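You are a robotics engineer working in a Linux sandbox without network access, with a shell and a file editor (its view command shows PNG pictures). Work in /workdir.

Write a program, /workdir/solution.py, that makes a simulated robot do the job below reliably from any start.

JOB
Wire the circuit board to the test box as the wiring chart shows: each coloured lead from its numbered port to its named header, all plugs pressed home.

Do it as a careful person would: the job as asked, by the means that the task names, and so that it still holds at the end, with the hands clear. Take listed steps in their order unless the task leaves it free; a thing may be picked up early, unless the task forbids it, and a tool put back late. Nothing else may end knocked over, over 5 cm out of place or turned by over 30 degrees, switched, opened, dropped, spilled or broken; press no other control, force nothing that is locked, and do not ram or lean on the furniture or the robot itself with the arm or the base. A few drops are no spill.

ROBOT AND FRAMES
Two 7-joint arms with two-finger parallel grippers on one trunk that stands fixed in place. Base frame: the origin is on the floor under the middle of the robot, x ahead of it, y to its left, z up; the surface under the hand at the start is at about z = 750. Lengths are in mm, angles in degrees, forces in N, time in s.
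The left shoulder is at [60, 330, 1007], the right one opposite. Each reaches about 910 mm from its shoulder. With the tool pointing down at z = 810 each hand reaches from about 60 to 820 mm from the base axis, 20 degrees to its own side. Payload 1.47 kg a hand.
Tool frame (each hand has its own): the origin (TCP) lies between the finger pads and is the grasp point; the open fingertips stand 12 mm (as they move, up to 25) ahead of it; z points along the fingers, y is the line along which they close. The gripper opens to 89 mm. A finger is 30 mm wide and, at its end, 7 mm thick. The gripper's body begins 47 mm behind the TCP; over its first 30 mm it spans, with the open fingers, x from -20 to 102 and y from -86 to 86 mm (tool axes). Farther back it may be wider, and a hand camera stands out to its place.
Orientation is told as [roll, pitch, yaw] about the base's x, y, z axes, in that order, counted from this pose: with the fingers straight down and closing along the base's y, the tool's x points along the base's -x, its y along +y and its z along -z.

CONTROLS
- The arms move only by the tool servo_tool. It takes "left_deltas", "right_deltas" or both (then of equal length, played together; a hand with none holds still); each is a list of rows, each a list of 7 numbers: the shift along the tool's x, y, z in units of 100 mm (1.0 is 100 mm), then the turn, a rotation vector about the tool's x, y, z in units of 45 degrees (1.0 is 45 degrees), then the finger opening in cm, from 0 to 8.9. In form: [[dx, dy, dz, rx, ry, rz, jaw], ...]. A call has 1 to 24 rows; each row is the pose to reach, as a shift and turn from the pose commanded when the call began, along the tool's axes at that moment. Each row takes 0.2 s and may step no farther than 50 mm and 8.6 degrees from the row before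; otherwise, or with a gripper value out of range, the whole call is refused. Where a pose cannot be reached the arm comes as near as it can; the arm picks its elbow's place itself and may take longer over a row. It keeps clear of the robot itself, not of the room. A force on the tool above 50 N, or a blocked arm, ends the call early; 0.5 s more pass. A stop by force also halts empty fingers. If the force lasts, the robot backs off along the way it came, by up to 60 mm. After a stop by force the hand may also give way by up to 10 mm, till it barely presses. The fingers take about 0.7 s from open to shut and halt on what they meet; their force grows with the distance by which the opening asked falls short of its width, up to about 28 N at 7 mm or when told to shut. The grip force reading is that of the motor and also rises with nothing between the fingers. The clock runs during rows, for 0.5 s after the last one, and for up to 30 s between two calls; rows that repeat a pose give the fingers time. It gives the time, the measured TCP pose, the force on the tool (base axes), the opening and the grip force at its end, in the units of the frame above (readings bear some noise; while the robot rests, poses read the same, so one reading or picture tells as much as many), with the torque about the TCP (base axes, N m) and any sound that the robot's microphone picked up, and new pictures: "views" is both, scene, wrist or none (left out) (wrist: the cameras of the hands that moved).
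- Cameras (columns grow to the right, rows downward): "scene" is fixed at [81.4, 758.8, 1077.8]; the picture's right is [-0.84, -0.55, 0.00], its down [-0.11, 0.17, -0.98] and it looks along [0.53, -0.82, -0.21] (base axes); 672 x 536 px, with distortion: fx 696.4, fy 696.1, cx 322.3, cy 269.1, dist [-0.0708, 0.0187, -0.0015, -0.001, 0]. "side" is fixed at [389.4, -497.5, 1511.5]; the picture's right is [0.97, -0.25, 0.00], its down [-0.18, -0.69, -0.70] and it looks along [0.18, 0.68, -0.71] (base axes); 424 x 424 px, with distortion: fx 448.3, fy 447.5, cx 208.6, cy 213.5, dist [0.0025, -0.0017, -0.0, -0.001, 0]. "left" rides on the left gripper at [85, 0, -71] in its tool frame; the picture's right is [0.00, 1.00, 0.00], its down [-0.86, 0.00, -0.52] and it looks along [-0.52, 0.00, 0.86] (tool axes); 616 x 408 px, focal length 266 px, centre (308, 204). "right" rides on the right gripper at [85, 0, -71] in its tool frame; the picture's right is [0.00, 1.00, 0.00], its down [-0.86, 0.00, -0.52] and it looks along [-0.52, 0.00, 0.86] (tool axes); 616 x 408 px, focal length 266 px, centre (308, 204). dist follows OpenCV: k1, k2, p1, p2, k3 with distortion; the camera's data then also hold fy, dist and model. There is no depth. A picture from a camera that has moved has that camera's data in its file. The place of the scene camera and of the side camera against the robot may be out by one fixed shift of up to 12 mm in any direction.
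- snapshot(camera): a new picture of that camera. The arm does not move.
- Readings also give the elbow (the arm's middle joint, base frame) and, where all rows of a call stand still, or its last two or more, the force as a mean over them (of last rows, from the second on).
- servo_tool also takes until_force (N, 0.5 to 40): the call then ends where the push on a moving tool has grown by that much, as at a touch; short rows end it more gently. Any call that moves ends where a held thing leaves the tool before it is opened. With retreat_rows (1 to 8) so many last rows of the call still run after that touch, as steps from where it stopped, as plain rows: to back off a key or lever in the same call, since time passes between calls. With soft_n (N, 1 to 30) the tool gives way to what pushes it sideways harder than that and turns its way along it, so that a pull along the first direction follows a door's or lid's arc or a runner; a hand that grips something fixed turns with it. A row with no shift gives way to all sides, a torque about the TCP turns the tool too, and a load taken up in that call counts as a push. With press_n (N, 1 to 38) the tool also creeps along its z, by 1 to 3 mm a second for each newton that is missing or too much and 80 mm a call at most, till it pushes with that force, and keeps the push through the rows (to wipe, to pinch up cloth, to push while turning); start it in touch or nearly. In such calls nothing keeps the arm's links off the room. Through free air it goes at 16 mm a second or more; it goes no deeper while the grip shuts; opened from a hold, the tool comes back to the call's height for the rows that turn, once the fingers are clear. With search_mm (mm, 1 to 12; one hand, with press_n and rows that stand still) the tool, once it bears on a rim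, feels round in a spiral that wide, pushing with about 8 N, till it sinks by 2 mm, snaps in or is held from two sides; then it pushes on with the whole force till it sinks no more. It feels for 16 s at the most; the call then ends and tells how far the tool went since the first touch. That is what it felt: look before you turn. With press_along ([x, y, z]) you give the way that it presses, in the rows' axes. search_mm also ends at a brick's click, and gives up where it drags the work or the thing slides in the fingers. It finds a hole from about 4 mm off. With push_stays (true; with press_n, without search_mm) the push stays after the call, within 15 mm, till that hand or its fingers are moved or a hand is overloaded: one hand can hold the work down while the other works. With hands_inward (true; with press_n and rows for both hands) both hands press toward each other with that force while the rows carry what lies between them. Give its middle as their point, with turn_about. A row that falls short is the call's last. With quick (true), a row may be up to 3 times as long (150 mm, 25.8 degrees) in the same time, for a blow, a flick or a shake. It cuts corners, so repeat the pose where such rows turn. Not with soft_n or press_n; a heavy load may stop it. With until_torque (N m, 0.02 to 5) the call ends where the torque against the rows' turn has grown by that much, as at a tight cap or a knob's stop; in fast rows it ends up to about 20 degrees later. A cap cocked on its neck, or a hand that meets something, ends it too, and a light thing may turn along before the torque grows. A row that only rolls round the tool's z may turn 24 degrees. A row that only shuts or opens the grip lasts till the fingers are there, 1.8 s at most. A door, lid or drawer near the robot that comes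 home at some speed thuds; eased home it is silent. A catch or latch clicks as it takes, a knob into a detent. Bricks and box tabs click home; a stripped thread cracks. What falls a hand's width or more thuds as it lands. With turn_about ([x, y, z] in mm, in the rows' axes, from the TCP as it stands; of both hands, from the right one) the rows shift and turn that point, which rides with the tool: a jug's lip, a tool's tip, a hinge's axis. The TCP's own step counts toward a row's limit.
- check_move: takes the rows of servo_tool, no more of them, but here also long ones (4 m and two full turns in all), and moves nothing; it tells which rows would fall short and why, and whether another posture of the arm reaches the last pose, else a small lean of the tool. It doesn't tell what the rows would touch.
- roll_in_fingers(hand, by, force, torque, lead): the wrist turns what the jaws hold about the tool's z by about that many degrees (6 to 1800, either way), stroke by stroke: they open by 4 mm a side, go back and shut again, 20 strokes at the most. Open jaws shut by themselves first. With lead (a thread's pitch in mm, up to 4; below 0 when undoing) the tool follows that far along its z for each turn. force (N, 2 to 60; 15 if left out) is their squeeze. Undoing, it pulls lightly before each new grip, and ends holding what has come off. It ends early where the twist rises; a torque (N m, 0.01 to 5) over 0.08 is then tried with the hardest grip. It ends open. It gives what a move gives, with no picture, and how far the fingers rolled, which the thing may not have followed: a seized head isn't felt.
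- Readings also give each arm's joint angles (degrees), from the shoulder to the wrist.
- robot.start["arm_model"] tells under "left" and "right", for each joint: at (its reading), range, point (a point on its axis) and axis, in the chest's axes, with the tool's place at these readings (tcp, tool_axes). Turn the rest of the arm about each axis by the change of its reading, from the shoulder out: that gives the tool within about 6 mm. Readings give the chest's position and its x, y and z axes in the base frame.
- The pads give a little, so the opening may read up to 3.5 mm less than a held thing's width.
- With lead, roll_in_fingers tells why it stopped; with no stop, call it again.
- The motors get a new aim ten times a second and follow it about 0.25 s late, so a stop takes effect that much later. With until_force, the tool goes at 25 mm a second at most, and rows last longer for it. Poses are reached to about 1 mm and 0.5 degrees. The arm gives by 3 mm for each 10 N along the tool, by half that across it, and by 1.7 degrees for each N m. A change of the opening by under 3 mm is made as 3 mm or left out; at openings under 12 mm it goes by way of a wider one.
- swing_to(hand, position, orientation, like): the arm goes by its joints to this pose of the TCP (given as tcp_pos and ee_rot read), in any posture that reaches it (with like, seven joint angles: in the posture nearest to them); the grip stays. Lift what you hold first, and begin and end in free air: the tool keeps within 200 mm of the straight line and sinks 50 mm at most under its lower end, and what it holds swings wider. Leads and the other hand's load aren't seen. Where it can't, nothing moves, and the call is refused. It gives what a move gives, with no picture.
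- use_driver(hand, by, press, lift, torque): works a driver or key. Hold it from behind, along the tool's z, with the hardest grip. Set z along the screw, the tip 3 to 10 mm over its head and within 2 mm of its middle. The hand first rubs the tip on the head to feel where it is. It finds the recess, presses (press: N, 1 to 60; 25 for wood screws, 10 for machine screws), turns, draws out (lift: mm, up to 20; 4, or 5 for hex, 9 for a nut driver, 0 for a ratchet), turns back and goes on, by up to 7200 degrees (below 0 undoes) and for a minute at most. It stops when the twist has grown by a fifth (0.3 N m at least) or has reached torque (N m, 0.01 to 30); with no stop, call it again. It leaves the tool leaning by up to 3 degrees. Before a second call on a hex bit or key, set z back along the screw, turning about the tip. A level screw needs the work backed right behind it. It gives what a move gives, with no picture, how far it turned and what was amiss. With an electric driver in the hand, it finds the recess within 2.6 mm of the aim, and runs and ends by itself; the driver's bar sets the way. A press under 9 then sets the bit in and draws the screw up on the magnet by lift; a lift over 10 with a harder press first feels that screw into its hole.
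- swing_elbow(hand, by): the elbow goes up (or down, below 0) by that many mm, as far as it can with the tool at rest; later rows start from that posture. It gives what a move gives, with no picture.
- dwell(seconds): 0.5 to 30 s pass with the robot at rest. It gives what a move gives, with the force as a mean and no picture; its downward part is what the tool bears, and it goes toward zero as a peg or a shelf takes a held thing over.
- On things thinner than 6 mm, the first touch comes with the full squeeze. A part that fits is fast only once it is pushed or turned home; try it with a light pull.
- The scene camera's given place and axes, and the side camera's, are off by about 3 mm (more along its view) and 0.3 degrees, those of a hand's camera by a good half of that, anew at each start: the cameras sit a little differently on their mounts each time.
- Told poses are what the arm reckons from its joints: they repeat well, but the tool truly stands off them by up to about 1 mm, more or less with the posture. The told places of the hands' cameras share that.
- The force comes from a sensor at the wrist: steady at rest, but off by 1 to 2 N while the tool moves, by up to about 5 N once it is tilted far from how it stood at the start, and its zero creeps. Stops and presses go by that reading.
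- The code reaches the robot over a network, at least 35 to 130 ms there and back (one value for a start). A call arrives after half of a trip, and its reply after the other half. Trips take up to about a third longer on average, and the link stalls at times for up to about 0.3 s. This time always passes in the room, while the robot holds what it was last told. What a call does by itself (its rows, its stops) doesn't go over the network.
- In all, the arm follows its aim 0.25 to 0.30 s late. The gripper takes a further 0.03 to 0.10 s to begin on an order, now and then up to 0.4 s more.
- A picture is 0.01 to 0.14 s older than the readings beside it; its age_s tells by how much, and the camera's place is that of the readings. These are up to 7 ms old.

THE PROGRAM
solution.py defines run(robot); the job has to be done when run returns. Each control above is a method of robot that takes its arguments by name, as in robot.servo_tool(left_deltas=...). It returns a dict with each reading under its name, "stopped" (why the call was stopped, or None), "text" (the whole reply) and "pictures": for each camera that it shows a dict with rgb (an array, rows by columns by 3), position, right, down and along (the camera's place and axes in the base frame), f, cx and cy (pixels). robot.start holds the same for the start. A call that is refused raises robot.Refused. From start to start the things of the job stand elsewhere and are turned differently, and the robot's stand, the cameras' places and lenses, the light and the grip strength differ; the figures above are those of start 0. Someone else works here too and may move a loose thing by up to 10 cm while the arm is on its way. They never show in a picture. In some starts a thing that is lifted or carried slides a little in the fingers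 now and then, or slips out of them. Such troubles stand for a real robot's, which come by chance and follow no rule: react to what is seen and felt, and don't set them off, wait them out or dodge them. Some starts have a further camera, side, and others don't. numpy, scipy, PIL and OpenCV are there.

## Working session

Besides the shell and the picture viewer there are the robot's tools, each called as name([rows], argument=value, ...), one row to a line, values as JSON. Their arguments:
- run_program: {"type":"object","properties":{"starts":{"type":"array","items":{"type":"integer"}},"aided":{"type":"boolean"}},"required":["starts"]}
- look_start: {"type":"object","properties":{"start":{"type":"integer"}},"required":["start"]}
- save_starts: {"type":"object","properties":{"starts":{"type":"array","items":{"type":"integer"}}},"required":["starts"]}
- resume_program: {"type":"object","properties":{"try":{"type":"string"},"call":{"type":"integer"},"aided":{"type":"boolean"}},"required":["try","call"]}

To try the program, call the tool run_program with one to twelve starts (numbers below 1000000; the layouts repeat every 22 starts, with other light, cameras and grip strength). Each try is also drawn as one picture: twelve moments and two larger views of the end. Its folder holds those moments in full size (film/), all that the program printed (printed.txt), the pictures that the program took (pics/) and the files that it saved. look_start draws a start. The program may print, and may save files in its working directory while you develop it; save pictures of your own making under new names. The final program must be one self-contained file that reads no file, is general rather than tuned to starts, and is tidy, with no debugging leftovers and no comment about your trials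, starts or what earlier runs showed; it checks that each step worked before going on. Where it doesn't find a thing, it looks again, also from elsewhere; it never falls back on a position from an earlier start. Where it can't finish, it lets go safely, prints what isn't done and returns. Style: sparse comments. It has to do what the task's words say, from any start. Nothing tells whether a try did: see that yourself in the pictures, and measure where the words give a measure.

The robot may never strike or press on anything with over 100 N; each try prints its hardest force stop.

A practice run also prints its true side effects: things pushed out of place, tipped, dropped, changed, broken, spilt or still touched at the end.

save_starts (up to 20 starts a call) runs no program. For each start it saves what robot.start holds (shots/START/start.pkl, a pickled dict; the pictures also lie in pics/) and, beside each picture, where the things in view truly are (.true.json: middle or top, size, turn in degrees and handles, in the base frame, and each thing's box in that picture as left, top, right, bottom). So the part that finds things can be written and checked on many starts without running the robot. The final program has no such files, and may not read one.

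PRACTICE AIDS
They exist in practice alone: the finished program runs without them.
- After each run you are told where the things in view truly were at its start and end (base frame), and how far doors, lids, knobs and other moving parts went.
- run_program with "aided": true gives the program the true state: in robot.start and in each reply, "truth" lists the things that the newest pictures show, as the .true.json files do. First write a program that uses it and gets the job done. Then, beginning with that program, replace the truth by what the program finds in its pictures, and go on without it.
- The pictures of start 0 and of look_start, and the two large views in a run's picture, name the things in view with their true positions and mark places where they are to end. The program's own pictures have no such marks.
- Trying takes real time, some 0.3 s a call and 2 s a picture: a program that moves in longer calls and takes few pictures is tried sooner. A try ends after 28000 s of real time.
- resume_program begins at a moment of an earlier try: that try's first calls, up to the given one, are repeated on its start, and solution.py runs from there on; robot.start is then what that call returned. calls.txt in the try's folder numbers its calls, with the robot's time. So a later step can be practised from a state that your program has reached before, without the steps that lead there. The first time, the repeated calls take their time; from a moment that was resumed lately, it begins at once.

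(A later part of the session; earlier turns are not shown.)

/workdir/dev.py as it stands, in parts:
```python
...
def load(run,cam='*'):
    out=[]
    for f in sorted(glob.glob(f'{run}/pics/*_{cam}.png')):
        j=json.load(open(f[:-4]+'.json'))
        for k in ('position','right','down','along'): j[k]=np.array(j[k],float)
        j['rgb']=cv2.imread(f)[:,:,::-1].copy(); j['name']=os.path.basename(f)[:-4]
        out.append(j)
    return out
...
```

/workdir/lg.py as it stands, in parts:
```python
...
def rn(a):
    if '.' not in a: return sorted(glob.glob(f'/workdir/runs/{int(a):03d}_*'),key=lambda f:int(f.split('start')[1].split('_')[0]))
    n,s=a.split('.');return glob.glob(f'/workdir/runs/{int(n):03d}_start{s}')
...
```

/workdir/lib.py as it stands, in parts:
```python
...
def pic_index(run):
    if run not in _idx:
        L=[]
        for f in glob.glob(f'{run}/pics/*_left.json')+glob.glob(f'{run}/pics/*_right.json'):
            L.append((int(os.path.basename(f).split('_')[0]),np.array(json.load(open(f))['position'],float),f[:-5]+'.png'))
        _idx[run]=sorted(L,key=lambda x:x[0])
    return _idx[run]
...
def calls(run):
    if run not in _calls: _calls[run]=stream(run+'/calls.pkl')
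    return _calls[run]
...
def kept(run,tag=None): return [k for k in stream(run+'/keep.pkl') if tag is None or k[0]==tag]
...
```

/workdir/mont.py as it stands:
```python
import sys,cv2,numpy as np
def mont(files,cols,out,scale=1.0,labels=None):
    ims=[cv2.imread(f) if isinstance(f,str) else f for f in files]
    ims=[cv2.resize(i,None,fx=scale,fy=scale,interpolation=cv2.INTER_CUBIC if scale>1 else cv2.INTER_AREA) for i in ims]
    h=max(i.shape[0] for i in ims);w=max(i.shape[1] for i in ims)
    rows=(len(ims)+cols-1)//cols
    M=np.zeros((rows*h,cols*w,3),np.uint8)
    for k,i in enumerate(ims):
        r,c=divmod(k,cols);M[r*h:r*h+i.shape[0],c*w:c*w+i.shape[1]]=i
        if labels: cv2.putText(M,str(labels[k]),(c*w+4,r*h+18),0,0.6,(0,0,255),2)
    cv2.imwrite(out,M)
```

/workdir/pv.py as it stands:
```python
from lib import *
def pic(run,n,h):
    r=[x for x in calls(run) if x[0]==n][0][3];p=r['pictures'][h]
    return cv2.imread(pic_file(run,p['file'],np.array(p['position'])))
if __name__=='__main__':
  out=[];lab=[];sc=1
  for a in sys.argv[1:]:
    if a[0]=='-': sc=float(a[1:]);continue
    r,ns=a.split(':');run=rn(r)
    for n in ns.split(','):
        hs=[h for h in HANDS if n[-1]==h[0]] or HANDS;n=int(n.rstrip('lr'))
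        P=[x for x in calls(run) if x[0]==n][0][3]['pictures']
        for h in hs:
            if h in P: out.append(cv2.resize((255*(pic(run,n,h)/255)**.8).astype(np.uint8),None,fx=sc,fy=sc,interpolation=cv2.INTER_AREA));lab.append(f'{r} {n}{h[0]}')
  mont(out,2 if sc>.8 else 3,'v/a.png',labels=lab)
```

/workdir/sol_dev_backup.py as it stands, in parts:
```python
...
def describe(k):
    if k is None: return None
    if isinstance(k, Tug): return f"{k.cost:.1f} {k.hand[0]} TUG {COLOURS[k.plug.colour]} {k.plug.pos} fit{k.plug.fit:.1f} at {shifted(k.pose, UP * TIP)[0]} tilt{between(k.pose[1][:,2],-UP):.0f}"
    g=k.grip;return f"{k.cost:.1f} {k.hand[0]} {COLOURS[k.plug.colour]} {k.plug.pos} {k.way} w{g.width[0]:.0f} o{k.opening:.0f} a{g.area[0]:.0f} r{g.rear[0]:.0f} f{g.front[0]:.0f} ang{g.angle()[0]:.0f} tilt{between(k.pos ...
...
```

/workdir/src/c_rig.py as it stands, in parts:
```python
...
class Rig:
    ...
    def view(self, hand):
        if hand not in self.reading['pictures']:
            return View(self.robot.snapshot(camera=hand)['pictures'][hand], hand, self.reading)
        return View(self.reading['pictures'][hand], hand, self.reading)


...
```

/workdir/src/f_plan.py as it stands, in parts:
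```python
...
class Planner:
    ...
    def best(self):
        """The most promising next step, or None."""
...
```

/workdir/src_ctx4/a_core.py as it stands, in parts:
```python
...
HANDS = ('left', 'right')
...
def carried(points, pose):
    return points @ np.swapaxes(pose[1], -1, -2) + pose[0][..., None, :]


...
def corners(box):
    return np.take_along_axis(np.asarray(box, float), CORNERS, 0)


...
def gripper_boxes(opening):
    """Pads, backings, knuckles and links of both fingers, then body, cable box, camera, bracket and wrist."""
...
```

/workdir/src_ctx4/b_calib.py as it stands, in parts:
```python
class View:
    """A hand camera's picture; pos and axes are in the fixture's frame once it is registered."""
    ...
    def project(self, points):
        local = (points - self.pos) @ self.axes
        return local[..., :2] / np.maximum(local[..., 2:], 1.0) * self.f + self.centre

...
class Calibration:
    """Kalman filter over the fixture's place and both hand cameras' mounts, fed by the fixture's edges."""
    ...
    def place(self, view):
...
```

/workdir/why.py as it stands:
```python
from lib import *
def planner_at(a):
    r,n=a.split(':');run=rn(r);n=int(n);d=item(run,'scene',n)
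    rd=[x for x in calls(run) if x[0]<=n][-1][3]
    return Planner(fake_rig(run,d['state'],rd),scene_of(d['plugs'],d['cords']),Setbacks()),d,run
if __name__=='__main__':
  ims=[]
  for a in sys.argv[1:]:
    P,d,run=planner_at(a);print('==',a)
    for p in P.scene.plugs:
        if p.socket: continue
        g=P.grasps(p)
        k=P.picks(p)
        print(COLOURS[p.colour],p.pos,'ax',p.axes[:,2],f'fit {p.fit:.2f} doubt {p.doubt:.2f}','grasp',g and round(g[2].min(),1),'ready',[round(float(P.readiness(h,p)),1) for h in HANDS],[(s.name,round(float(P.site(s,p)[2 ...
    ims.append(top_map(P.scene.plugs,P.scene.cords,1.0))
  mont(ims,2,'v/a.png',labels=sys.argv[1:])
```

View /workdir/v/a.png

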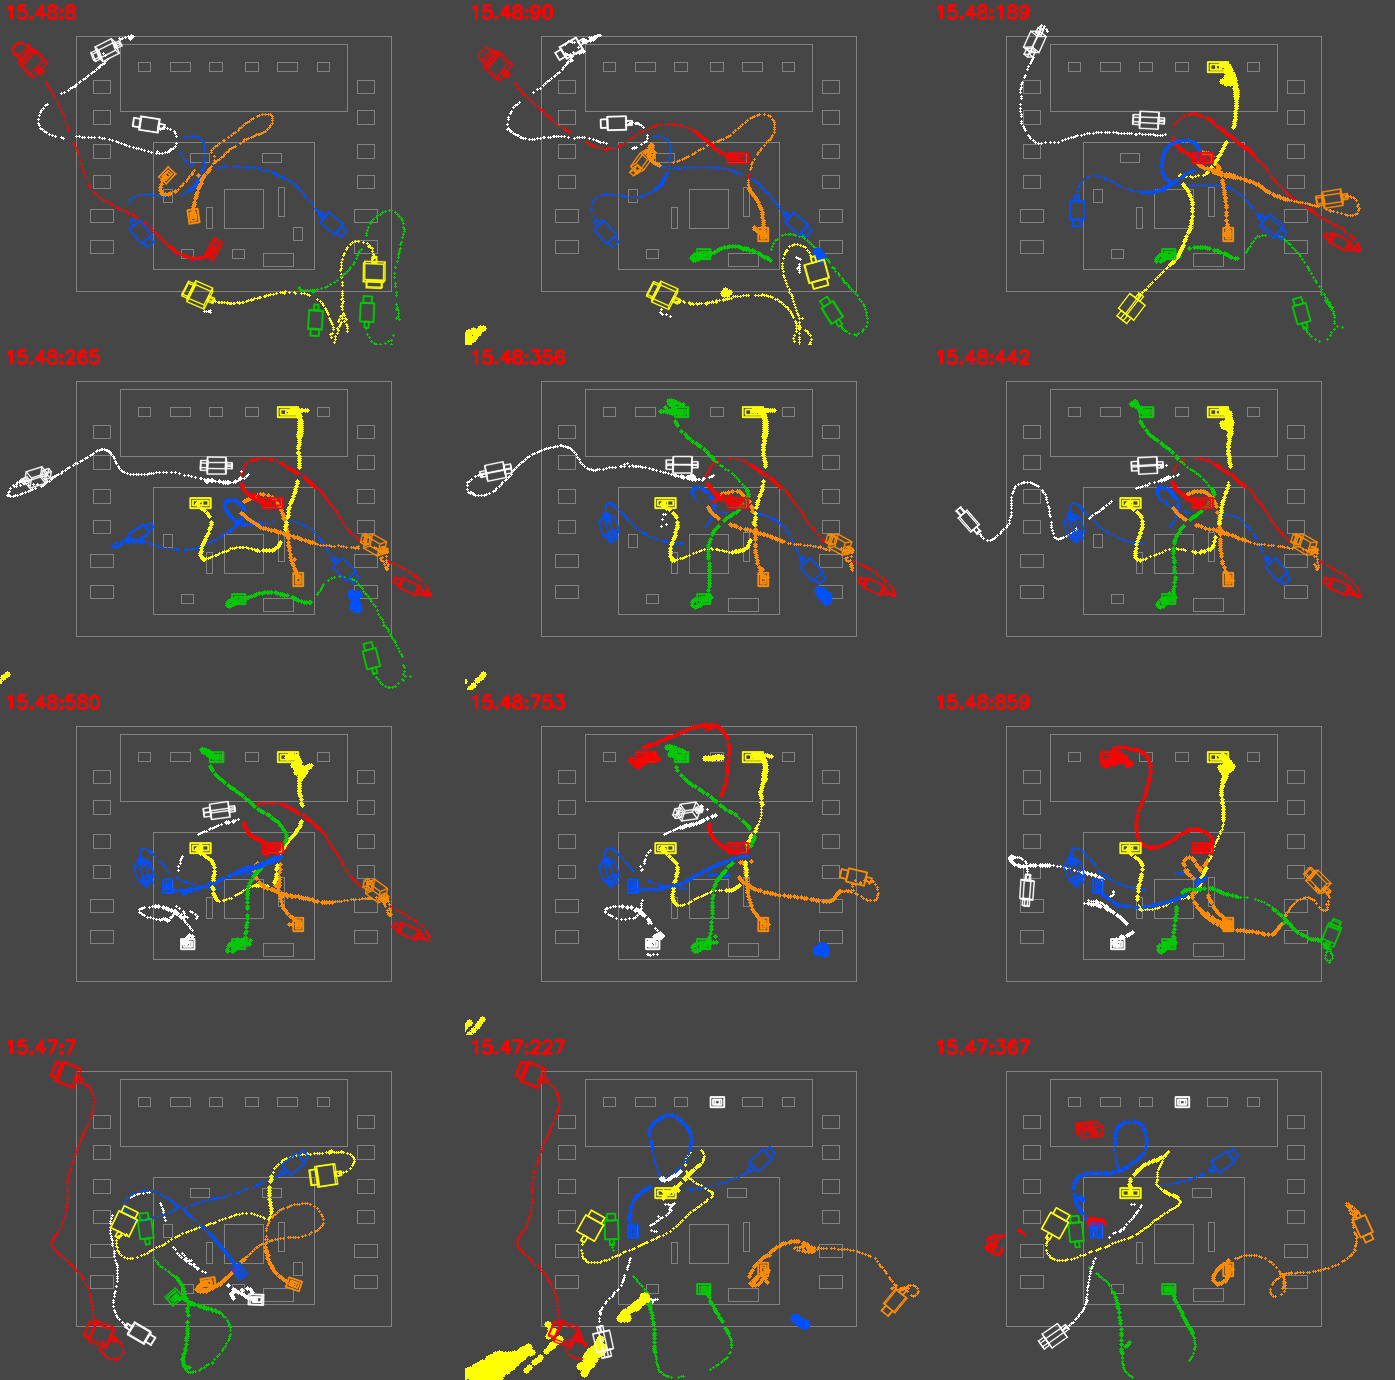

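```bash
cd /workdir && export OMP_NUM_THREADS=1 && python lg.py 15.47 -a -r227:277 -w150 | grep -v seated | grep -v "go None"; python - <<'E'
from lib import *
print([(n,list(r['pictures'])) for n,name,kw,r in calls(rn('15.47')) if 227<n<295 and r['pictures']])
E
```

```text
== 015_start47
227 shares [0.7 0.8 0.9 0.9 0.7 0.7 0.7 0.7]
227 survey [2, 2, 2, 2, 2, 2] 5 []
227 STEP 7 7.1 l red [196.1 195.9 10.1] pass twice w24 o37 a79 r-21 f10 ang80 tilt10 [7.1 7.2 8.1 9.2 9.4 10.2 10.2 10.3]
228 near 0.79 fit 0.85 0.92 [0. -0.1 0.1] [0.1 0.2 0.4]
230 down None [-0.3 0. -0.9] [0.6 0.2 -0.2]
231 shut 24.5 [24.] [88.3] [0.4 0.7 -0.1] None
232 carry None [-0.4 0.4 -0.1] [0.4 0.3 -0.5] 24.5 [18. 54. -25. 66. 32. 62. -124.]
232 way pass twice {'direct': inf, 'pass': inf, 'pass twice': 5.7, 'shift': 11.0}
232 handover 3.82 [50. 150. 150.] [-0.2 -0.6 0.8] entry [30. 0. -3.] area [192.] [180.] [12.]
234 carry None [0.4 -0.5 -0.5] [0.2 3.5 -0.3] 24.5 [8. 20. -20. 129. 105. 70. 5.]
235 held [0.5 0.8] 0.5 fit 0.69 286.4 [-1.9 -0. -0.1] [-0.4 -0.8 0.4]
237 in None [-0.8 -0.6 -0.1] [228.]
239 took 12.0 [12.] [0.2 0.2 0.8] None
243 way pass {'direct': inf, 'pass': 3.2, 'pass twice': inf, 'shift': 11.0}
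243 handover 5.57 [0. 100. 150.] [0. -1. 0.1] entry [30. 0. -3.] area [190.9] [10.] [12.]
244 carry None [0. -0.1 1.] [-0. 0.3 0.6] 12.0 [-27. 116. 93. 99. -49. 26. -36.]
245 held [0.8 0.6] 0.0 fit 0.77 403.76 [-0.9 0.6 2.7] [0.5 2.8 0.3]
247 in None [-0.1 0. -0.6] [264.]
248 took 12.8 [12.] [-0.7 4.2 0.4] STOP the held thing left the tool; th
252 way direct {'direct': 0.1, 'pass': inf, 'pass twice': 5.3, 'shift': 11.0}
252 seat left POWER tool [[0.0, -1.0, 0.0], [0.0, 0.0, -1.0]]
253 carry None [-0.3 0.5 0.1] [1.1 0. 1.] 12.8 [36. 41. -11. 81. 8. 60. -66.]
254 held [0.8 0.8] 0.8 fit 0.88 444.48 [-0.2 0.1 0.6] [-0.2 3.2 -2.6]
254 area [250.] angle [3.2] cost 0.13
255 HEARD: THUD
259 probe (0, 0) [1.8 -18.5] 17.6 17.9@4/2 24.9@-19/7 24.9 [-6.8 2.4 17.2] 3.2
261 carry None [-0.6 0.2 0.7] [0.2 -0.2 -0.2] 3.2 [37. 42. -10. 78. 4. 62. -66.]
263 SETBACK the plug has slipped out
267 untwist right [-18.7 48.8 46.3 36.4 146.6 -95.4 -162.8]
268 lay down [58.5 221.7 48.7]
269 carry None [0.3 0.9 0.2] [-0.3 -0.2 -0.3] 3.2 [30. 30. -22. 106. -12. 47. -81.]
270 carry STOP the force on the tool changed by [0.4 -1.1 10.4] [-0.4 -0.5 1.8] 2.8 [30. 32. -22. 106. -12. 46. -80.]
277 shares [0.7 0.8 0.9 0.9 0.8 0.8 0.7 0.7]
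277 survey [2, 0, 2, 2, 2, 2] 5 []
277 STEP 8 9.6 l TUG green [13.2 104.2 14.7] fit0.5 at [-44. 71.6 30.1] tilt0 [7.2 8.1 9.2 9.6 9.6 9.7 9.8 9.8]
[(228, ['right', 'left']), (235, ['right', 'left']), (242, ['left']), (245, ['right', 'left']), (251, ['right']), (254, ['right', 'left']), (262, ['right', 'left']), (263, ['right', 'left']), (266, ['right']), (273, ['left']), (274, ['right', 'left']), (275, ['right', 'left']), (276, ['right', 'left']), (277, ['right', 'left']), (278, ['right', 'left']), (281, ['left']), (287, ['left']), (288, ['right', 'left']), (289, ['right', 'left']), (290, ['right', 'left']), (291, ['right', 'left'])]
```

```bash
cd /workdir && export OMP_NUM_THREADS=1 && python pv.py -0.72 15.47:254,263,273l,275l,277l,288l,291l && python - <<'E'
from lib import *
for n,name,kw,r in calls(rn('15.47')):
    if 254<=n<=260: print(n,r['left_tcp_pos'],r['left_ft_force'],r['left_gripper_width'],str(r['stopped'])[:230])
E
```

```text
254 [620.5, 24.8, 840.3] [0.8, 0.1, -0.1] 12.8 None
255 [621.2, 20.7, 829.9] [-4.2, 1.8, 9.4] 9.5 None
256 [621.3, 20.5, 830.0] [-6.8, 2.4, 17.2] 9.5 None
257 [621.4, 20.7, 830.2] [-0.5, 0.3, 1.1] 9.5 stopped in row 3 (left hand): the force on the tool changed by as much as was asked; the commanded pose now lies on the row's line, as far along as the tool got
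258 [623.1, 20.9, 830.5] [-6.7, 4.3, 21.1] 9.5 None
259 [639.4, 22.8, 837.5] [-0.1, 0.1, -1.5] 3.2 stopped in row 2 (left hand): the force on the tool passed its limit at 50 N (the readings are from after the stop); the commanded pose is now the measured one
260 [641.5, 23.4, 843.7] [0.3, 0.0, -0.2] 3.2 None
```

View /workdir/v/a.png

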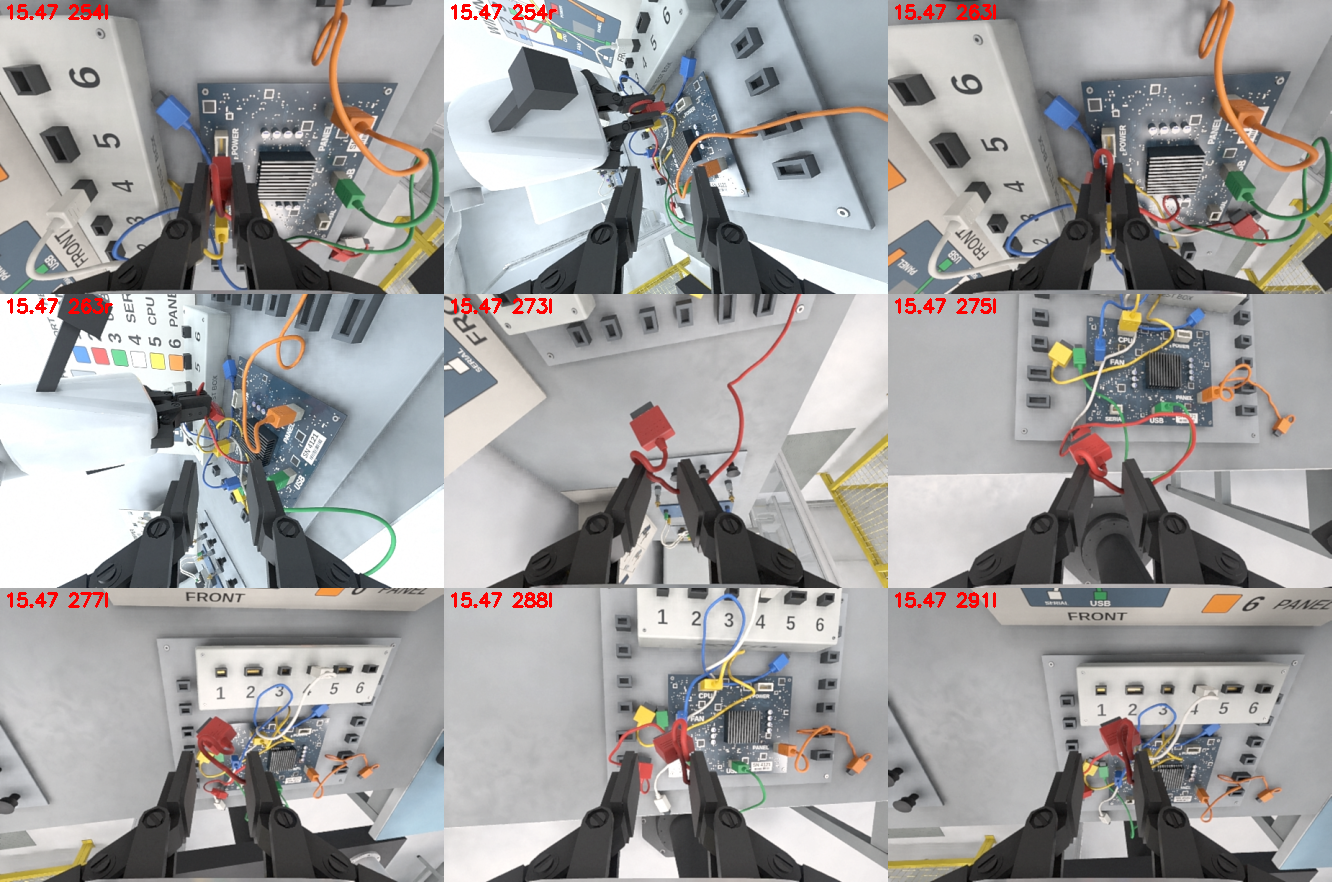

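```bash
cd /workdir && cat src/d_colour.py && sed -n 1,75p src/b_calib.py
```

```text
GROUNDS = ('none', 'table', 'chart', *dict.fromkeys(PART_KINDS))
NOTHING, UNSURE, HIDDEN = 6, 7, 8


def pixel_rays(view):
    rows, cols = view.rgb.shape[:2]
    u, v = np.meshgrid((np.arange(cols) - view.centre[0]) / view.f, (np.arange(rows) - view.centre[1]) / view.f)
    return np.stack([u, v, np.ones_like(u)], -1).astype(np.float32) @ view.axes.T.astype(np.float32)


def draw_box(view, rays, depth, box, pose=(np.zeros(3), np.eye(3))):
    """Put a box into a depth picture; gives the part of the picture that it may touch and where it shows there."""
    uv = view.project(carried(corners(box), pose))
    (u0, v0), (u1, v1) = np.clip([uv.min(0), uv.max(0) + 2], 0, depth.shape[::-1]).astype(int)
    window = np.s_[v0:v1, u0:u1]
    slabs = np.float32(box - (view.pos - pose[0]) @ pose[1])[:, None, None] / (rays[window] @ np.float32(pose[1]) + 1e-9)
    near, far = slabs.min(0).max(-1), slabs.max(0).min(-1)
    hit = (near < far) & (near > 0) & (near < depth[window])
    depth[window][hit] = near[hit]
    return window, hit


def render_fixture(view):
    """Per pixel: the depth of the bare fixture, and which of GROUNDS is there."""
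    rays = pixel_rays(view) + np.float32(1e-9)
    depth = np.where(rays[..., 2] < 0, -view.pos[2] / rays[..., 2], 1e4).astype(np.float32)
    x, y = (view.pos[k] + rays[..., k] * depth for k in (0, 1))
    ground = ((x > TABLE_EDGE + 2) & (x < 300) & (y > -380) & (y < 420)).astype(np.uint8)
    depth[ground == 0] = 1e4
    face = np.array([1, 0, -CHART_LEAN])
    reach = (CHART_FOOT - view.pos @ face) / (rays @ face)
    y, z = (view.pos[k] + rays[..., k] * reach for k in (1, 2))
    hit = (reach > 0) & (z > 0) & (np.abs(y) < 250)
    ground[hit], depth[hit] = GROUNDS.index('chart'), reach[hit]
    for kind, box in zip(PART_KINDS, PART_BOXES):
        window, hit = draw_box(view, rays, depth, box)
        ground[window][hit] = GROUNDS.index(kind)
    return depth, ground


def balance(view):
    """Brightness relative to the bench, and chroma (red against green, yellow against blue) relative to its grey."""
    rgb = view.rgb.astype(np.float32) + 4
    bench = rgb[np.isin(view.ground, (GROUNDS.index('table'), GROUNDS.index('plate'))) & ~view.hidden][::7]
    bench = bench if len(bench) > 200 else rgb[~view.hidden][::7]
    tint = bench / bench.mean(1, keepdims=True)
    grey = np.median(tint, 0)
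    for limit in (0.06, 0.03):
        off = norm(tint - grey)
        grey = np.median(tint[off <= max(limit, np.percentile(off, 20))], 0)
    rgb /= grey * np.median(bench.mean(1))
    light = rgb @ np.float32([0.3, 0.59, 0.11])
    soft = cv2.GaussianBlur(rgb, (0, 0), 0.6)
    chroma = soft @ np.float32([[0.87, 0.5], [-0.87, 0.5], [0, -1]])
    return light, chroma / (cv2.GaussianBlur(light, (0, 0), 1.2)[..., None] + 0.25)


HUES = np.radians([-110, 32, 164, 58, 77, 56])
VIVID = np.array([0.6, 0.76, 0.42, 0.045, 0.6, 0.64])


def grow(mask, pixels):
    disc = cv2.getStructuringElement(cv2.MORPH_ELLIPSE, (2 * pixels + 1,) * 2)
    return cv2.dilate(mask.astype(np.uint8), disc) > 0


def classify(view):
    """Give each pixel a lead's colour, NOTHING, UNSURE or HIDDEN, and the share of it that this colour covers."""
    if view.labels is not None:
        return
    view.depth, view.ground = render_fixture(view)
    view.hidden = view.robot_mask() > 0
    view.light, chroma = balance(view)
    on = {kind: view.ground == k for k, kind in enumerate(GROUNDS)}
    strength = norm(chroma)
    hue = np.arctan2(chroma[..., 1], chroma[..., 0])
    off = np.abs(wrap(hue[..., None] - HUES.astype(np.float32)))
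    off[..., WHITE] = np.inf
    nearest = off.argmin(-1)
    cover = strength / VIVID[nearest]
    dark_blue = (nearest == 0) & (on['board'] | on['none'] | on['chart'])
    cover[dark_blue] = cover[dark_blue] * 1.15 - 0.15
    coloured = (cover > 0.27) & (view.light > 0.2)
    labels = np.where(coloured, np.where(off.min(-1) < 0.4, nearest, UNSURE), NOTHING).astype(np.uint8)

    warmth = chroma @ np.float32([math.cos(HUES[WHITE]), math.sin(HUES[WHITE])])
    plain = (on['table'] | on['plate']) & (strength < 0.02) & ~view.hidden
    blur = [cv2.GaussianBlur(cv2.resize(x.astype(np.float32), None, fx=0.25, fy=0.25, interpolation=cv2.INTER_AREA),
                             (0, 0), 2) for x in (view.light * plain, plain)]
    around = cv2.resize((blur[0] + 0.01) / (blur[1] + 0.01), view.light.shape[::-1])
    brighter = view.light / around - 1
    white = np.where(on['table'] | on['plate'],
                     np.minimum(warmth / VIVID[WHITE] + np.clip(brighter, 0, 0.4) * 1.6, (brighter + 0.4) * 4),
                     np.minimum(warmth / VIVID[WHITE] + 0.15, (view.light - 0.55) * 2.5))
    burnt = view.rgb.max(2) > 247
    white[burnt] = np.maximum(white[burnt], np.where(on['board'][burnt], 0.5, 0.9))
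    halo = grow(coloured, 2) | grow(strength > 0.3, 3)
    pale = grow(on['box'] | on['header'] | on['chart'] | on['can'] | on['label'], 2) | on['none']
    pale &= ~cv2.erode((on['port'] | on['holder']).astype(np.uint8), np.ones((3, 3))).astype(bool)
    is_white = ~coloured & (white > 0.42)
    labels[is_white] = np.where((pale | halo)[is_white], UNSURE, WHITE)
    cover = np.where(coloured, cover, white)
    labels[view.hidden] = HIDDEN
    labels[[0, -1]] = labels[:, [0, -1]] = HIDDEN
    view.labels, view.cover = labels, np.clip(cover, 0, 1).astype(np.float16)
    view.pale = (pale & (view.light > 0.6)) | (halo & ~coloured & (view.light > 0.8))
    view.bare = ~coloured


def evidence(view, colour):
    """Per pixel +1 where this colour shows, -1 where it doesn't, 0 where it may be hidden."""
    own = view.labels == colour
    value = np.where(own, np.clip(view.cover * 3.0 - 1.5, -1, 1), -0.15).astype(np.float32)
    if colour == WHITE:
        value[view.labels == NOTHING] = -1
        value[view.pale & ~own] = 0
    else:
        value[view.bare] = -1
        value[view.labels == WHITE] = -0.5
    value[view.labels == HIDDEN] = 0
    return value


def lying_layers(view, colour):
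    """Evidence, brightness, depth, bareness, the picture, and where edges may be taken."""
    if colour not in view.evidence:
        view.evidence[colour] = evidence(view, colour).astype(np.float16)
    clear = np.isin(view.labels, (colour, NOTHING, UNSURE, WHITE))
    return view.evidence[colour], view.light, view.depth, view.bare & ~view.hidden, view.rgb, clear


def held_layers(holder, view, colour):
    """The same for a plug in the shade of the fingers, which hide it only where they stand before it."""
    p, R, opening = view.grippers[holder]
    rays, depth = pixel_rays(view), view.depth.copy()
    for box in gripper_boxes(opening)[:8]:
        draw_box(view, rays, depth, box + [[-0.5, -0.1, -0.5], [0.5, 0.1, 0.5]], (p, R))
    fingers = depth < view.depth
    hidden = view.hidden & ~grow(fingers, 6)
    light, chroma = balance(view)
    vivid = norm(chroma) * (light + 0.25) / (light + 0.08)
    matches = np.abs(wrap(np.arctan2(chroma[..., 1], chroma[..., 0]) - HUES[colour])) < (0.25 if colour % 4 == 1 else 0.4)
    bare = vivid < 0.36
    if colour == WHITE:
        value = np.clip((light - 0.36) * 6, -1, np.where(grow(~fingers, 2), 0.1, 1)) - ramp((vivid - 0.14) * 12) * 2
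        value = np.where(bare, np.maximum(value, -1), -0.15)
    else:
        value = np.where(matches, np.clip(vivid / VIVID[colour] * 2.5 - 1.3, -1, 1), np.where(bare, -1, -0.15))
    rims = grow(fingers, 1) & grow(~fingers, 1)
    clear = (bare | matches) & ~rims & ~hidden
    return value * ~hidden, light, depth + 3 * ~fingers - 2.5, bare & ~hidden, view.rgb, clear
class View:
    """A hand camera's picture; pos and axes are in the fixture's frame once it is registered."""

    def __init__(self, picture, hand, reading):
        self.hand = hand
        self.rgb = np.asarray(picture['rgb'])
        self.f = float(picture['f'])
        self.centre = np.array([picture['cx'], picture['cy']]) - 0.5
        self.told_pos = np.array(picture['position'], float)
        self.told_axes = spin(rotvec(np.stack([picture[k] for k in ('right', 'down', 'along')], 1)))
        self.pos, self.axes = self.told_pos, self.told_axes
        self.reading = {k: v for k, v in reading.items() if k.startswith(HANDS)}
        self.grippers, self.limbs = {}, []
        self.labels, self.evidence = None, {}

    @property
    def tool(self):
        return self.grippers[self.hand][:2]

    def project(self, points):
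        local = (points - self.pos) @ self.axes
        return local[..., :2] / np.maximum(local[..., 2:], 1.0) * self.f + self.centre

    def depth_of(self, points):
        return (points - self.pos) @ self.axes[:, 2]

    def robot_mask(self):
        mask = np.zeros(self.rgb.shape[:2], np.uint8)
        solids = [corners(box + [[-1.5], [1.5]]) @ R.T + p
                  for hand, (p, R, opening) in self.grippers.items()
                  for box in gripper_boxes(opening)[:9 if hand == self.hand else None]]
        for solid in solids + self.limbs:
            depth = self.depth_of(solid) - 12
            i, j = np.nonzero((depth[:, None] > 0) & (depth < 0))
            cuts = solid[i] + (solid[j] - solid[i]) * (depth[i] / (depth[i] - depth[j]))[:, None]
            ahead = np.concatenate([solid[depth > 0], cuts])
            if len(ahead) > 2:
                cv2.fillConvexPoly(mask, cv2.convexHull(self.project(ahead).round().astype(np.int32)), 1)
        return mask


def edge_samples():
    """Points on the edges of the fixture's dark and bright parts, each with its two faces' normals."""
    rows = []
    for kind, box in zip(PART_KINDS, PART_BOXES):
        if kind not in ('board', 'port', 'holder', 'header'):
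            continue
        middle, half = box.mean(0), (box[1] - box[0]) / 2
        for axis, s1, s2 in itertools.product(range(3), (1, -1), (1, -1)):
            along, n1, n2 = np.roll(np.eye(3), -axis, 0) * [[1], [s1], [s2]]
            if kind == 'header' and (n1 + n2)[2] <= 0:
                continue
            count = max(2, int(half[axis] / (4 if kind == 'board' else 2)))
            for t in np.linspace(-1, 1, count + 2)[1:-1]:
                rows.append([middle + half * (along * t + n1 + n2), along, n1, n2,
                             [1 if kind == 'header' else -1] * 3])
    return np.array(rows).transpose(1, 0, 2)


FIXTURE_EDGES = edge_samples()


def outline(view, points, along, n1, n2):
    """Which edge points lie on their part's outline, their pixels, and the outward normals there."""
    to_camera = view.pos - points
    seen = ((to_camera * n1).sum(-1) > 0) != ((to_camera * n2).sum(-1) > 0)
    uv = view.project(points)
    normal = unit((view.project(points + along * 0.2) - uv)[..., ::-1] * [1, -1])
    normal *= np.sign(((view.project(points + (n1 + n2) * 0.2) - uv) * normal).sum(-1, keepdims=True))
    return seen & (view.depth_of(points) > 20), uv, normal


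def pixel_gradient(view, points, normal):
    """How far a pixel moves along the normal when its point moves (per mm, in the fixture's axes)."""
    local = (points - view.pos) @ view.axes
```

```bash
cd /workdir && export OMP_NUM_THREADS=1 && sed -n 95,212p src/b_calib.py | grep -n -A42 "class Calibration" | head -90; grep -n -A32 "def register" src/b_calib.py
```

```text
33:class Calibration:
34-    """Kalman filter over the fixture's place and both hand cameras' mounts, fed by the fixture's edges."""
35-    ARM_NOISE = np.array([0.5] * 3 + [0.002] * 3) ** 2
36-
37-    def __init__(self):
38-        self.state = np.zeros(16)
39-        self.cov = np.diag(np.array(([2, 2, 3] + [0.004] * 3) * 2 + [8, 8, 0.3, 0.04]) ** 2)
40-
41-    def axes(self):
42-        return spin(UP * self.state[15])
43-
44-    def to_fixture(self, p, R=np.eye(3)):
45-        F = self.axes()
46-        return (p - self.state[12:15]) @ F, F.T @ R
47-
48-    def to_base(self, p, R=np.eye(3)):
49-        F = self.axes()
50-        return p @ F.T + self.state[12:15], F @ R
51-
52-    def mount(self, hand):
53-        return self.state[6 * HANDS.index(hand):][:6]
54-
55-    def place(self, view):
56-        mount = self.mount(view.hand)
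57-        view.pos, view.axes = self.to_fixture(view.told_pos + view.told_axes @ mount[:3],
58-                                              view.told_axes @ spin(mount[3:]))
59-        for hand in HANDS:
60-            view.grippers[hand] = (*self.to_fixture(*told_pose(view.reading, hand)),
61-                                   view.reading[hand + '_gripper_width'])
62-        p, R, _ = view.grippers[OTHER[view.hand]]
63-        elbow = self.to_fixture(np.array(view.reading[OTHER[view.hand] + '_elbow']))[0]
64-        cube = (CORNERS - 0.5) * 110
65-        view.limbs = [np.concatenate([cube + p - R[:, 2] * 250, cube + elbow])]
66-
67-    def register(self, view, ranges=(3, 2, 1.5)):
68-        """Set the view's pose from the edges that it shows; gives the share of edges that fit."""
69-        self.place(view)
70-        pos, axes = view.pos, view.axes
71-        A = np.zeros((6, 16))
72-        first = 6 * HANDS.index(view.hand)
73-        A[:3, first:first + 3] = A[3:, first + 3:first + 6] = axes
74-        A[:3, 12:15] = -self.axes().T
75-        A[:, 15] = -np.r_[np.cross(UP, pos), UP]
161:    def register(self, view, ranges=(3, 2, 1.5)):
162-        """Set the view's pose from the edges that it shows; gives the share of edges that fit."""
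163-        self.place(view)
164-        pos, axes = view.pos, view.axes
165-        A = np.zeros((6, 16))
166-        first = 6 * HANDS.index(view.hand)
167-        A[:3, first:first + 3] = A[3:, first + 3:first + 6] = axes
168-        A[:3, 12:15] = -self.axes().T
169-        A[:, 15] = -np.r_[np.cross(UP, pos), UP]
170-        prior = A @ self.cov @ A.T + np.diag(self.ARM_NOISE)
171-        stiff = np.linalg.inv(prior)
172-        rgb = view.rgb.astype(np.float32)
173-        grey = rgb.mean(2)
174-        bad = ((rgb.max(2) - rgb.min(2) > 70) | (view.robot_mask() > 0)).astype(np.uint8)
175-        bad[[0, -1]] = bad[:, [0, -1]] = 1
176-        bad = cv2.dilate(bad, np.ones((5, 5), np.uint8))
177-        delta, share, info = np.zeros(6), 0.0, stiff
178-        for reach in ranges:
179-            seen, uv, normal = outline(view, *FIXTURE_EDGES[:4])
180-            seen &= sample(bad, uv) == 0
181-            if seen.sum() < 12:
182-                self.place(view)
183-                return 0.0
184-            points, sign, uv, normal = FIXTURE_EDGES[0][seen], FIXTURE_EDGES[4][seen, :1], uv[seen], normal[seen]
185-            steps = np.arange(-reach - 0.75, reach + 0.76, 0.25)
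186-            profile = sample(grey, uv[:, None] + normal[:, None] * steps[:, None]) * sign
187-            slope = profile[:, :-6] - profile[:, 6:]
188-            peak = slope.argmax(1)
189-            ok = (slope.max(1) > 15) & (peak > 0) & (peak < slope.shape[1] - 1)
190-            gradient = pixel_gradient(view, points, normal)[ok]
191-            J = -np.concatenate([gradient, np.cross(points[ok] - view.pos, gradient)], 1)
192-            miss = steps[peak[ok] + 3] + J @ delta
193-            for _ in range(4):
```

```bash
cd /workdir && export OMP_NUM_THREADS=1 && cat > t25.py <<'E'
from lib import *
import lg
def snag(view):
    mask=np.zeros(view.rgb.shape[:2],np.uint8)
    p,R,opening=view.grippers[view.hand]
    for box in gripper_boxes(opening)[:4]:
        cv2.fillConvexPoly(mask,cv2.convexHull(view.project(carried(corners(box+[[1.5],[-1.5]]),(p,R))).round().astype(np.int32)),1)
    rgb=view.rgb.astype(int);hi=rgb.max(2);lo=rgb.min(2)
    col=(mask>0)&(hi-lo>45);wh=(mask>0)&(lo>130)
    return mask,col,wh
if __name__=='__main__':
  rows=[]
  for run in lg.rn('15'):
    K=kept(run,'scene');c=Calibration();c.state=K[-1][2]['state']
    idx={tuple(np.round(p,1)):f for _,p,f in pic_index(run)}
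    for n,name,kw,r in calls(run):
        for h,p in r['pictures'].items():
            if h in HANDS and h+'_gripper_width' in r and 27<r[h+'_gripper_width']<45 and r[h+'_gripper_force']<3:
                f=idx.get(tuple(np.round(p['position'],1)))
                if not f: continue
                v=View({**p,'rgb':cv2.imread(f)[...,::-1]},h,r);c.place(v);m,col,wh=snag(v)
                rows.append((run[-2:],n,h[0],int(col.sum()),int(wh.sum()),f))
  pickle.dump(rows,open('v/snag.pkl','wb'))
E
time python t25.py; python - <<'E'
import pickle,numpy as np
R=pickle.load(open('/workdir/v/snag.pkl','rb'));print(len(R))
for s in sorted(set(r[0] for r in R)):
    A=[r for r in R if r[0]==s];print(s,len(A),'col',np.percentile([r[3] for r in A],[50,90,99]),'wh',np.percentile([r[4] for r in A],[50,90,99]),' '.join(f'{r[1]}{r[2]}:{r[3]}' for r in A if r[3]>40)[:500])
E
```

```text
5888
44 383 col [0. 0. 2.] wh [ 0.    3.   27.96] 
45 44 col [0. 0. 0.] wh [0.  3.7 6. ] 
46 533 col [0.   0.   5.68] wh [ 0.    2.   27.76] 477l:104 906r:120
47 655 col [  0.    47.6  175.06] wh [ 0.   3.  51.3] 275l:72 622l:78 649l:44 661l:65 678l:62 680l:47 682l:54 720l:82 721l:43 722l:48 728l:69 729l:68 730l:69 732l:59 746l:45 747l:106 748l:47 749l:61 761l:76 762l:166 763l:170 764l:79 765l:41 778l:66 779l:47 784l:68 797l:41 798l:50 800l:49 801l:61 821l:88 822l:78 823l:56 832l:68 833l:63 834l:93 835l:65 836l:76 839l:67 843l:61 844l:109 845l:86 846l:67 858l:69 859l:95 860l:113 861l:59 862l:89 865l:81 868l:119 869l:88 870l:149 871l:113 872l:132 884l:186 885l:146 886l:181 887l:131 888l:230 891l:337 904l:
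48 629 col [0. 0. 6.] wh [ 0.    4.   10.72] 1391r:433
49 383 col [0. 0. 2.] wh [ 0.    4.   82.48] 
50 243 col [0.   0.   8.58] wh [ 0.    4.   10.74] 
51 809 col [0. 0. 2.] wh [ 0.   12.   41.52] 
52 334 col [0.   0.   2.67] wh [ 0.    2.   58.01] 516r:46
53 475 col [0. 0. 3.] wh [ 0.    3.   23.86] 
54 702 col [0. 0. 4.] wh [ 1.    6.   71.94] 401r:104 805l:41
55 698 col [0.  0.3 9. ] wh [ 0.  6. 37.] 
real	2m59.335s
user	2m51.236s
sys	0m2.912s
```

```bash
cd /workdir && export OMP_NUM_THREADS=1 && python - <<'E'
from pv import *
run=rn('15.47');N=[n for n,name,kw,r in calls(run) if 'left' in r['pictures'] and 273<=n<1000 and 'left_gripper_width' in r]
sel=N[::len(N)//24][:24]
out=[(255*(pic(run,n,'left')[110:400,140:480]/255)**.65).astype(np.uint8) for n in sel]
mont([cv2.resize(o,None,fx=.68,fy=.68,interpolation=cv2.INTER_AREA) for o in out],6,'v/a.png',labels=[str(n) for n in sel])
E
```

```text
(no output)
```

View /workdir/v/a.png

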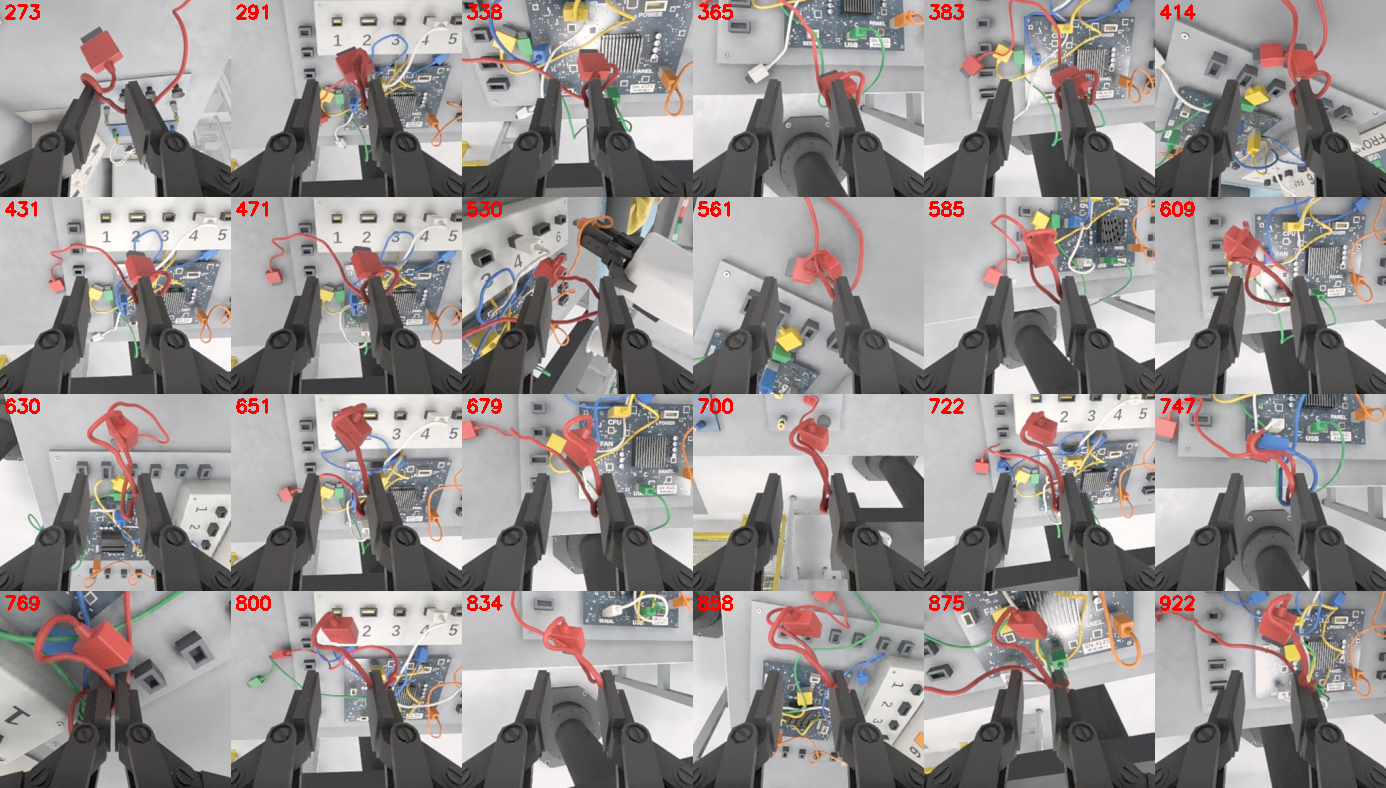

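```bash
cd /workdir && export OMP_NUM_THREADS=1 && for a in 44:196:216 46:428:448 52:146:166 52:379:403; do IFS=: read s lo hi <<< "$a"; python lg.py 15.$s -a -r$lo:$hi -w120 | grep -v seated | sed 's/the force on the tool changed by//'; done; python - <<'E'
from lib import *
for s,lo,hi in ((44,190,218),(46,425,450),(52,140,170),(52,375,405)): print(s,[(n,''.join(h[0] for h in r['pictures'])) for n,name,kw,r in calls(rn(f'15.{s}')) if lo<n<hi and r['pictures']])
E
```

```text
== 015_start44
196 in None [-0.3 0.6 -1.2] [151.2]
198 took 17.1 [16.] [-1.9 0.4 1.4] None
200 let go STOP  [-5.6 -0.4 -0.6] [100.7 -183. 153.5]
202 let go STOP  [-8.7 -0.1 0.1] [83. -181.3 154.8]
204 let go STOP  [-6.7 -1.3 0.7] [78.6 -179.1 151.9]
206 let go STOP  [-8.2 -0.8 0.2] [77.6 -178.7 151.1]
208 let go STOP  [-8.2 -0.2 0.3] [76. -175.3 147.4]
210 let go STOP  [-8. -0.5 0.4] [74.8 -175. 146.3]
212 go None r [0.2 -0.6 -0.7] [-23. 17. 16. 79. -5. 84. -7.]
212 way direct {'direct': 1.3, 'pass': inf, 'pass twice': inf, 'shift': 11.0}
212 seat left PANEL tool [[0.0, -0.94, -0.34], [0.0, 0.34, -0.94]]
214 carry None [0.3 -0. -0.1] [-0.1 0. -0.6] 16.1 [33. 41. 12. 80. -23. 75. -37.]
215 go None r [63.3 -130. 47.6] [-10. -24. 36. 149. 15. 22. 8.] l [-0.1 0. 0.] [33. 41. 12. 80. -23. 75. -37.]
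215 held [0.6 0.] 0.1 fit 0.44 249.97 [0.9 -0.2 -0.1] [0.3 -3.4 -0.2]
215 area [151.6] angle [16.6] cost 1.2
== 015_start46
429 in None [-0.1 -0.4 -0.1] [113.7]
430 took 16.0 [16.] [-1.8 -0.7 -0.1] None
432 let go STOP  [-1.4 0.5 -0.5] [61.4 60.9 163.4]
434 let go STOP  [-1.1 0.4 0.5] [51.2 52.3 159.9]
436 let go STOP  [-0.8 -1. 0.1] [45.9 56.1 163.2]
438 let go STOP  [-0.8 -1.7 0.5] [40.5 58.2 158.4]
440 let go STOP  [-0.9 -0.5 2.3] [35.9 56.3 151.4]
442 let go STOP  [-0.6 -1.9 2.] [30.7 58.6 148.7]
444 go None r [1. 0.9 0.1] [-26. 17. 1. 79. -0. 84. -25.]
444 way direct {'direct': 1.6, 'pass': inf, 'pass twice': 5.8, 'shift': 11.0}
444 seat left USB tool [[-0.98, 0.0, 0.17], [-0.17, 0.0, -0.98]]
445 carry None [0.1 -0. -0.5] [0.5 -0.1 0.] 16.0 [25. 44. 23. 77. -10. 70. -133.]
446 go None r [0.7 0.7 0.7] [-23. 17. 12. 125. 60. 72. -49.] l [0.3 -0.9 0.7] [25. 44. 23. 76. -10. 70. -133.]
446 held [0.9 0.5] 0.0 fit 0.78 293.95 [-0.6 -0.1 -2.3] [-0. -2.8 0.4]
446 area [142.1] angle [12.8] cost 1.44
== 015_start52
147 in None [-0.1 0. 0.2] [176.]
148 took 13.6 [12.] [0.6 -0.2 0.2] None
150 let go STOP  [-5. -0.4 0.4] [102.9 -68.5 153.]
152 let go STOP  [-6. -0. 0.4] [83.4 -63.7 155.9]
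154 let go STOP  [-5.4 0.5 1.] [80.1 -68.6 151.9]
156 let go STOP  [-5.6 -0.2 0.1] [76.1 -72.9 147.2]
158 let go STOP  [-4.5 1.2 -0.3] [74.1 -78.2 141.7]
160 let go STOP  [-5.5 1.4 -0.6] [74.2 -80.9 139.]
162 go STOP the force on the tool passed its l [33.6 -570.7 -158.8] [23. 39. 7. 82. 49. 47. 86.]
162 untwist left [23. 39.4 6.7 82.2 49.4 46.6 86.]
163 way direct {'direct': 0.8, 'pass': inf, 'pass twice': 7.6, 'shift': 11.0}
163 seat right USB tool [[0.0, 0.98, -0.17], [0.0, -0.17, -0.98]]
164 carry None [0.3 0.6 0.9] [0.3 0.3 0.5] 11.9 [-8. 40. 56. 101. -42. 69. -27.]
165 go None l [1. -1.6 1.5] [-23. -31. 76. 150. -23. 6. -19.] r [-0.2 -0.3 -0.2] [-8. 40. 56. 101. -42. 69. -27.]
165 held [0.7 0.6] -0.1 fit 0.76 275.45 [0.3 -0.4 -0.4] [0.5 1.5 -0.2]
165 area [182.6] angle [11.5] cost 0.8
== 015_start52
379 go None l [1. -0.2 -0.1] [18. 39. 5. 76. 45. 56. -91.] r [1.1 -0.3 -0.1] [21. 34. -18. 87. 59. 69. 69.]
379 held [0.7 0.6] 0.1 fit 0.89 591.09 [0.8 0.6 -1.7] [-0.6 -5.3 -0.7]
381 in STOP  [-20.3 -1.2 0.7] [96.]
383 let go STOP  [-0.2 0.2 3.2] [101.3 -41.5 172.7]
385 let go STOP  [1. -1.1 3.] [101. -43.4 172.1]
387 let go STOP  [0.5 -1.3 3.5] [102.9 -47.3 174.]
389 let go STOP  [0.7 -0.8 2.7] [103.4 -48.4 175.9]
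391 let go STOP  [0.4 -1.4 2.5] [104.1 -50.9 174.2]
393 let go STOP  [0.1 -1.4 3.1] [104.8 -54.1 177.2]
395 go None l [0.1 -0.6 -0.7] [8. 18. -29. 79. 9. 84. -21.]
395 way pass twice {'direct': inf, 'pass': inf, 'pass twice': 7.2, 'shift': 11.0}
395 handover 1.23 [100. -50. 200.] [-0. 0.8 -0.7] entry [30. 0. -3.] area [96.] [90.] [24.]
396 carry None [0.3 0.2 0.1] [0.4 0.2 0.1] 24.1 [23. 31. -20. 83. 54. 72. 77.]
397 go None l [0.2 1.3 -1.9] [21. 37. 2. 70. 41. 63. -84.] r [-0.1 -0.1 0.] [23. 31. -19. 83. 54. 72. 77.]
397 held [0.7 0.7] 0.1 fit 0.91 619.98 [0.4 -0.2 -0.6] [-0.1 -0.6 0.8]
399 in STOP  [-28.8 -0.1 3.4] [92.3]
401 let go STOP  [-1.6 -0.7 4.4] [100.6 -38.4 228.2]
403 let go None [-1.1 -1.6 3.] [95. 30. 348.6]
44 [(194, 'rl'), (215, 'rl')]
46 [(427, 'rl'), (446, 'rl')]
52 [(142, 'r'), (145, 'rl'), (165, 'rl')]
52 [(376, 'rl'), (379, 'rl'), (397, 'rl'), (404, 'l')]
```

```bash
cd /workdir && export OMP_NUM_THREADS=1 OPENBLAS_NUM_THREADS=1 && tail -4 runs/015_start45/log.txt; cat runs/015_start45/printed.txt | tail -5; for s in 44 46 47 48 49 50 51 52 53 54 55; do tail -1 runs/015_start$s/log.txt; done; cat > t26.py <<'E'
from why import *
import resource,tracemalloc
P,d,run=planner_at('15.45:999')
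print([len(c) for c in P.scene.cords])
tracemalloc.start();t=time.time();print(describe(P.best()),time.time()-t,tracemalloc.get_traced_memory()[1]/1e6,resource.getrusage(resource.RUSAGE_SELF).ru_maxrss//1024)
E
python t26.py; dmesg 2>/dev/null | tail -5; cat /sys/fs/cgroup/memory.max /sys/fs/cgroup/memory.events 2>/dev/null; free -m
```

```text
[92 t=226 r=385 c=35] shares [0.7 0.7 0.8 0.8 0.5 0.5 0.5 0.6]
[92 t=226 r=389 c=39]    seated? SERIAL [-0.5 -0.  -0.3] 1.54 0.86 178.18
[92 t=226 r=389 c=40]    seated? CPU [ 0.1  0.1 -0.2] 1.93 0.94 488.43
[92 t=226 r=390 c=41] survey [2, 2, 1, 2, 2, 2] 2 []
[892 t=2455 r=4379 c=261] end 254 MB
[1112 t=3033 r=4920 c=309] end 253 MB
[1261 t=3842 r=8635 c=421] end 250 MB
[1426 t=4000 r=7059 c=455] end 251 MB
[797 t=2202 r=3785 c=260] end 251 MB
[571 t=1599 r=2703 c=189] end 250 MB
[1278 t=4083 r=6636 c=400] end 262 MB
[842 t=2238 r=3931 c=244] end 249 MB
[1006 t=2681 r=4324 c=301] end 253 MB
[1275 t=3712 r=6128 c=406] end 277 MB
[1217 t=3488 r=5415 c=368] end 253 MB
[5307, 171, 174, 166, 443, 209]
3.5 l red [-77.84 245.31   7.36] pass w24 o37 a87 r12 f-23 ang80 tilt2 17.587329626083374 1812.983221 1855
               total        used        free      shared  buff/cache   available
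Mem:            3984         374        2528          13        1321        3610
Swap:              0           0           0
```

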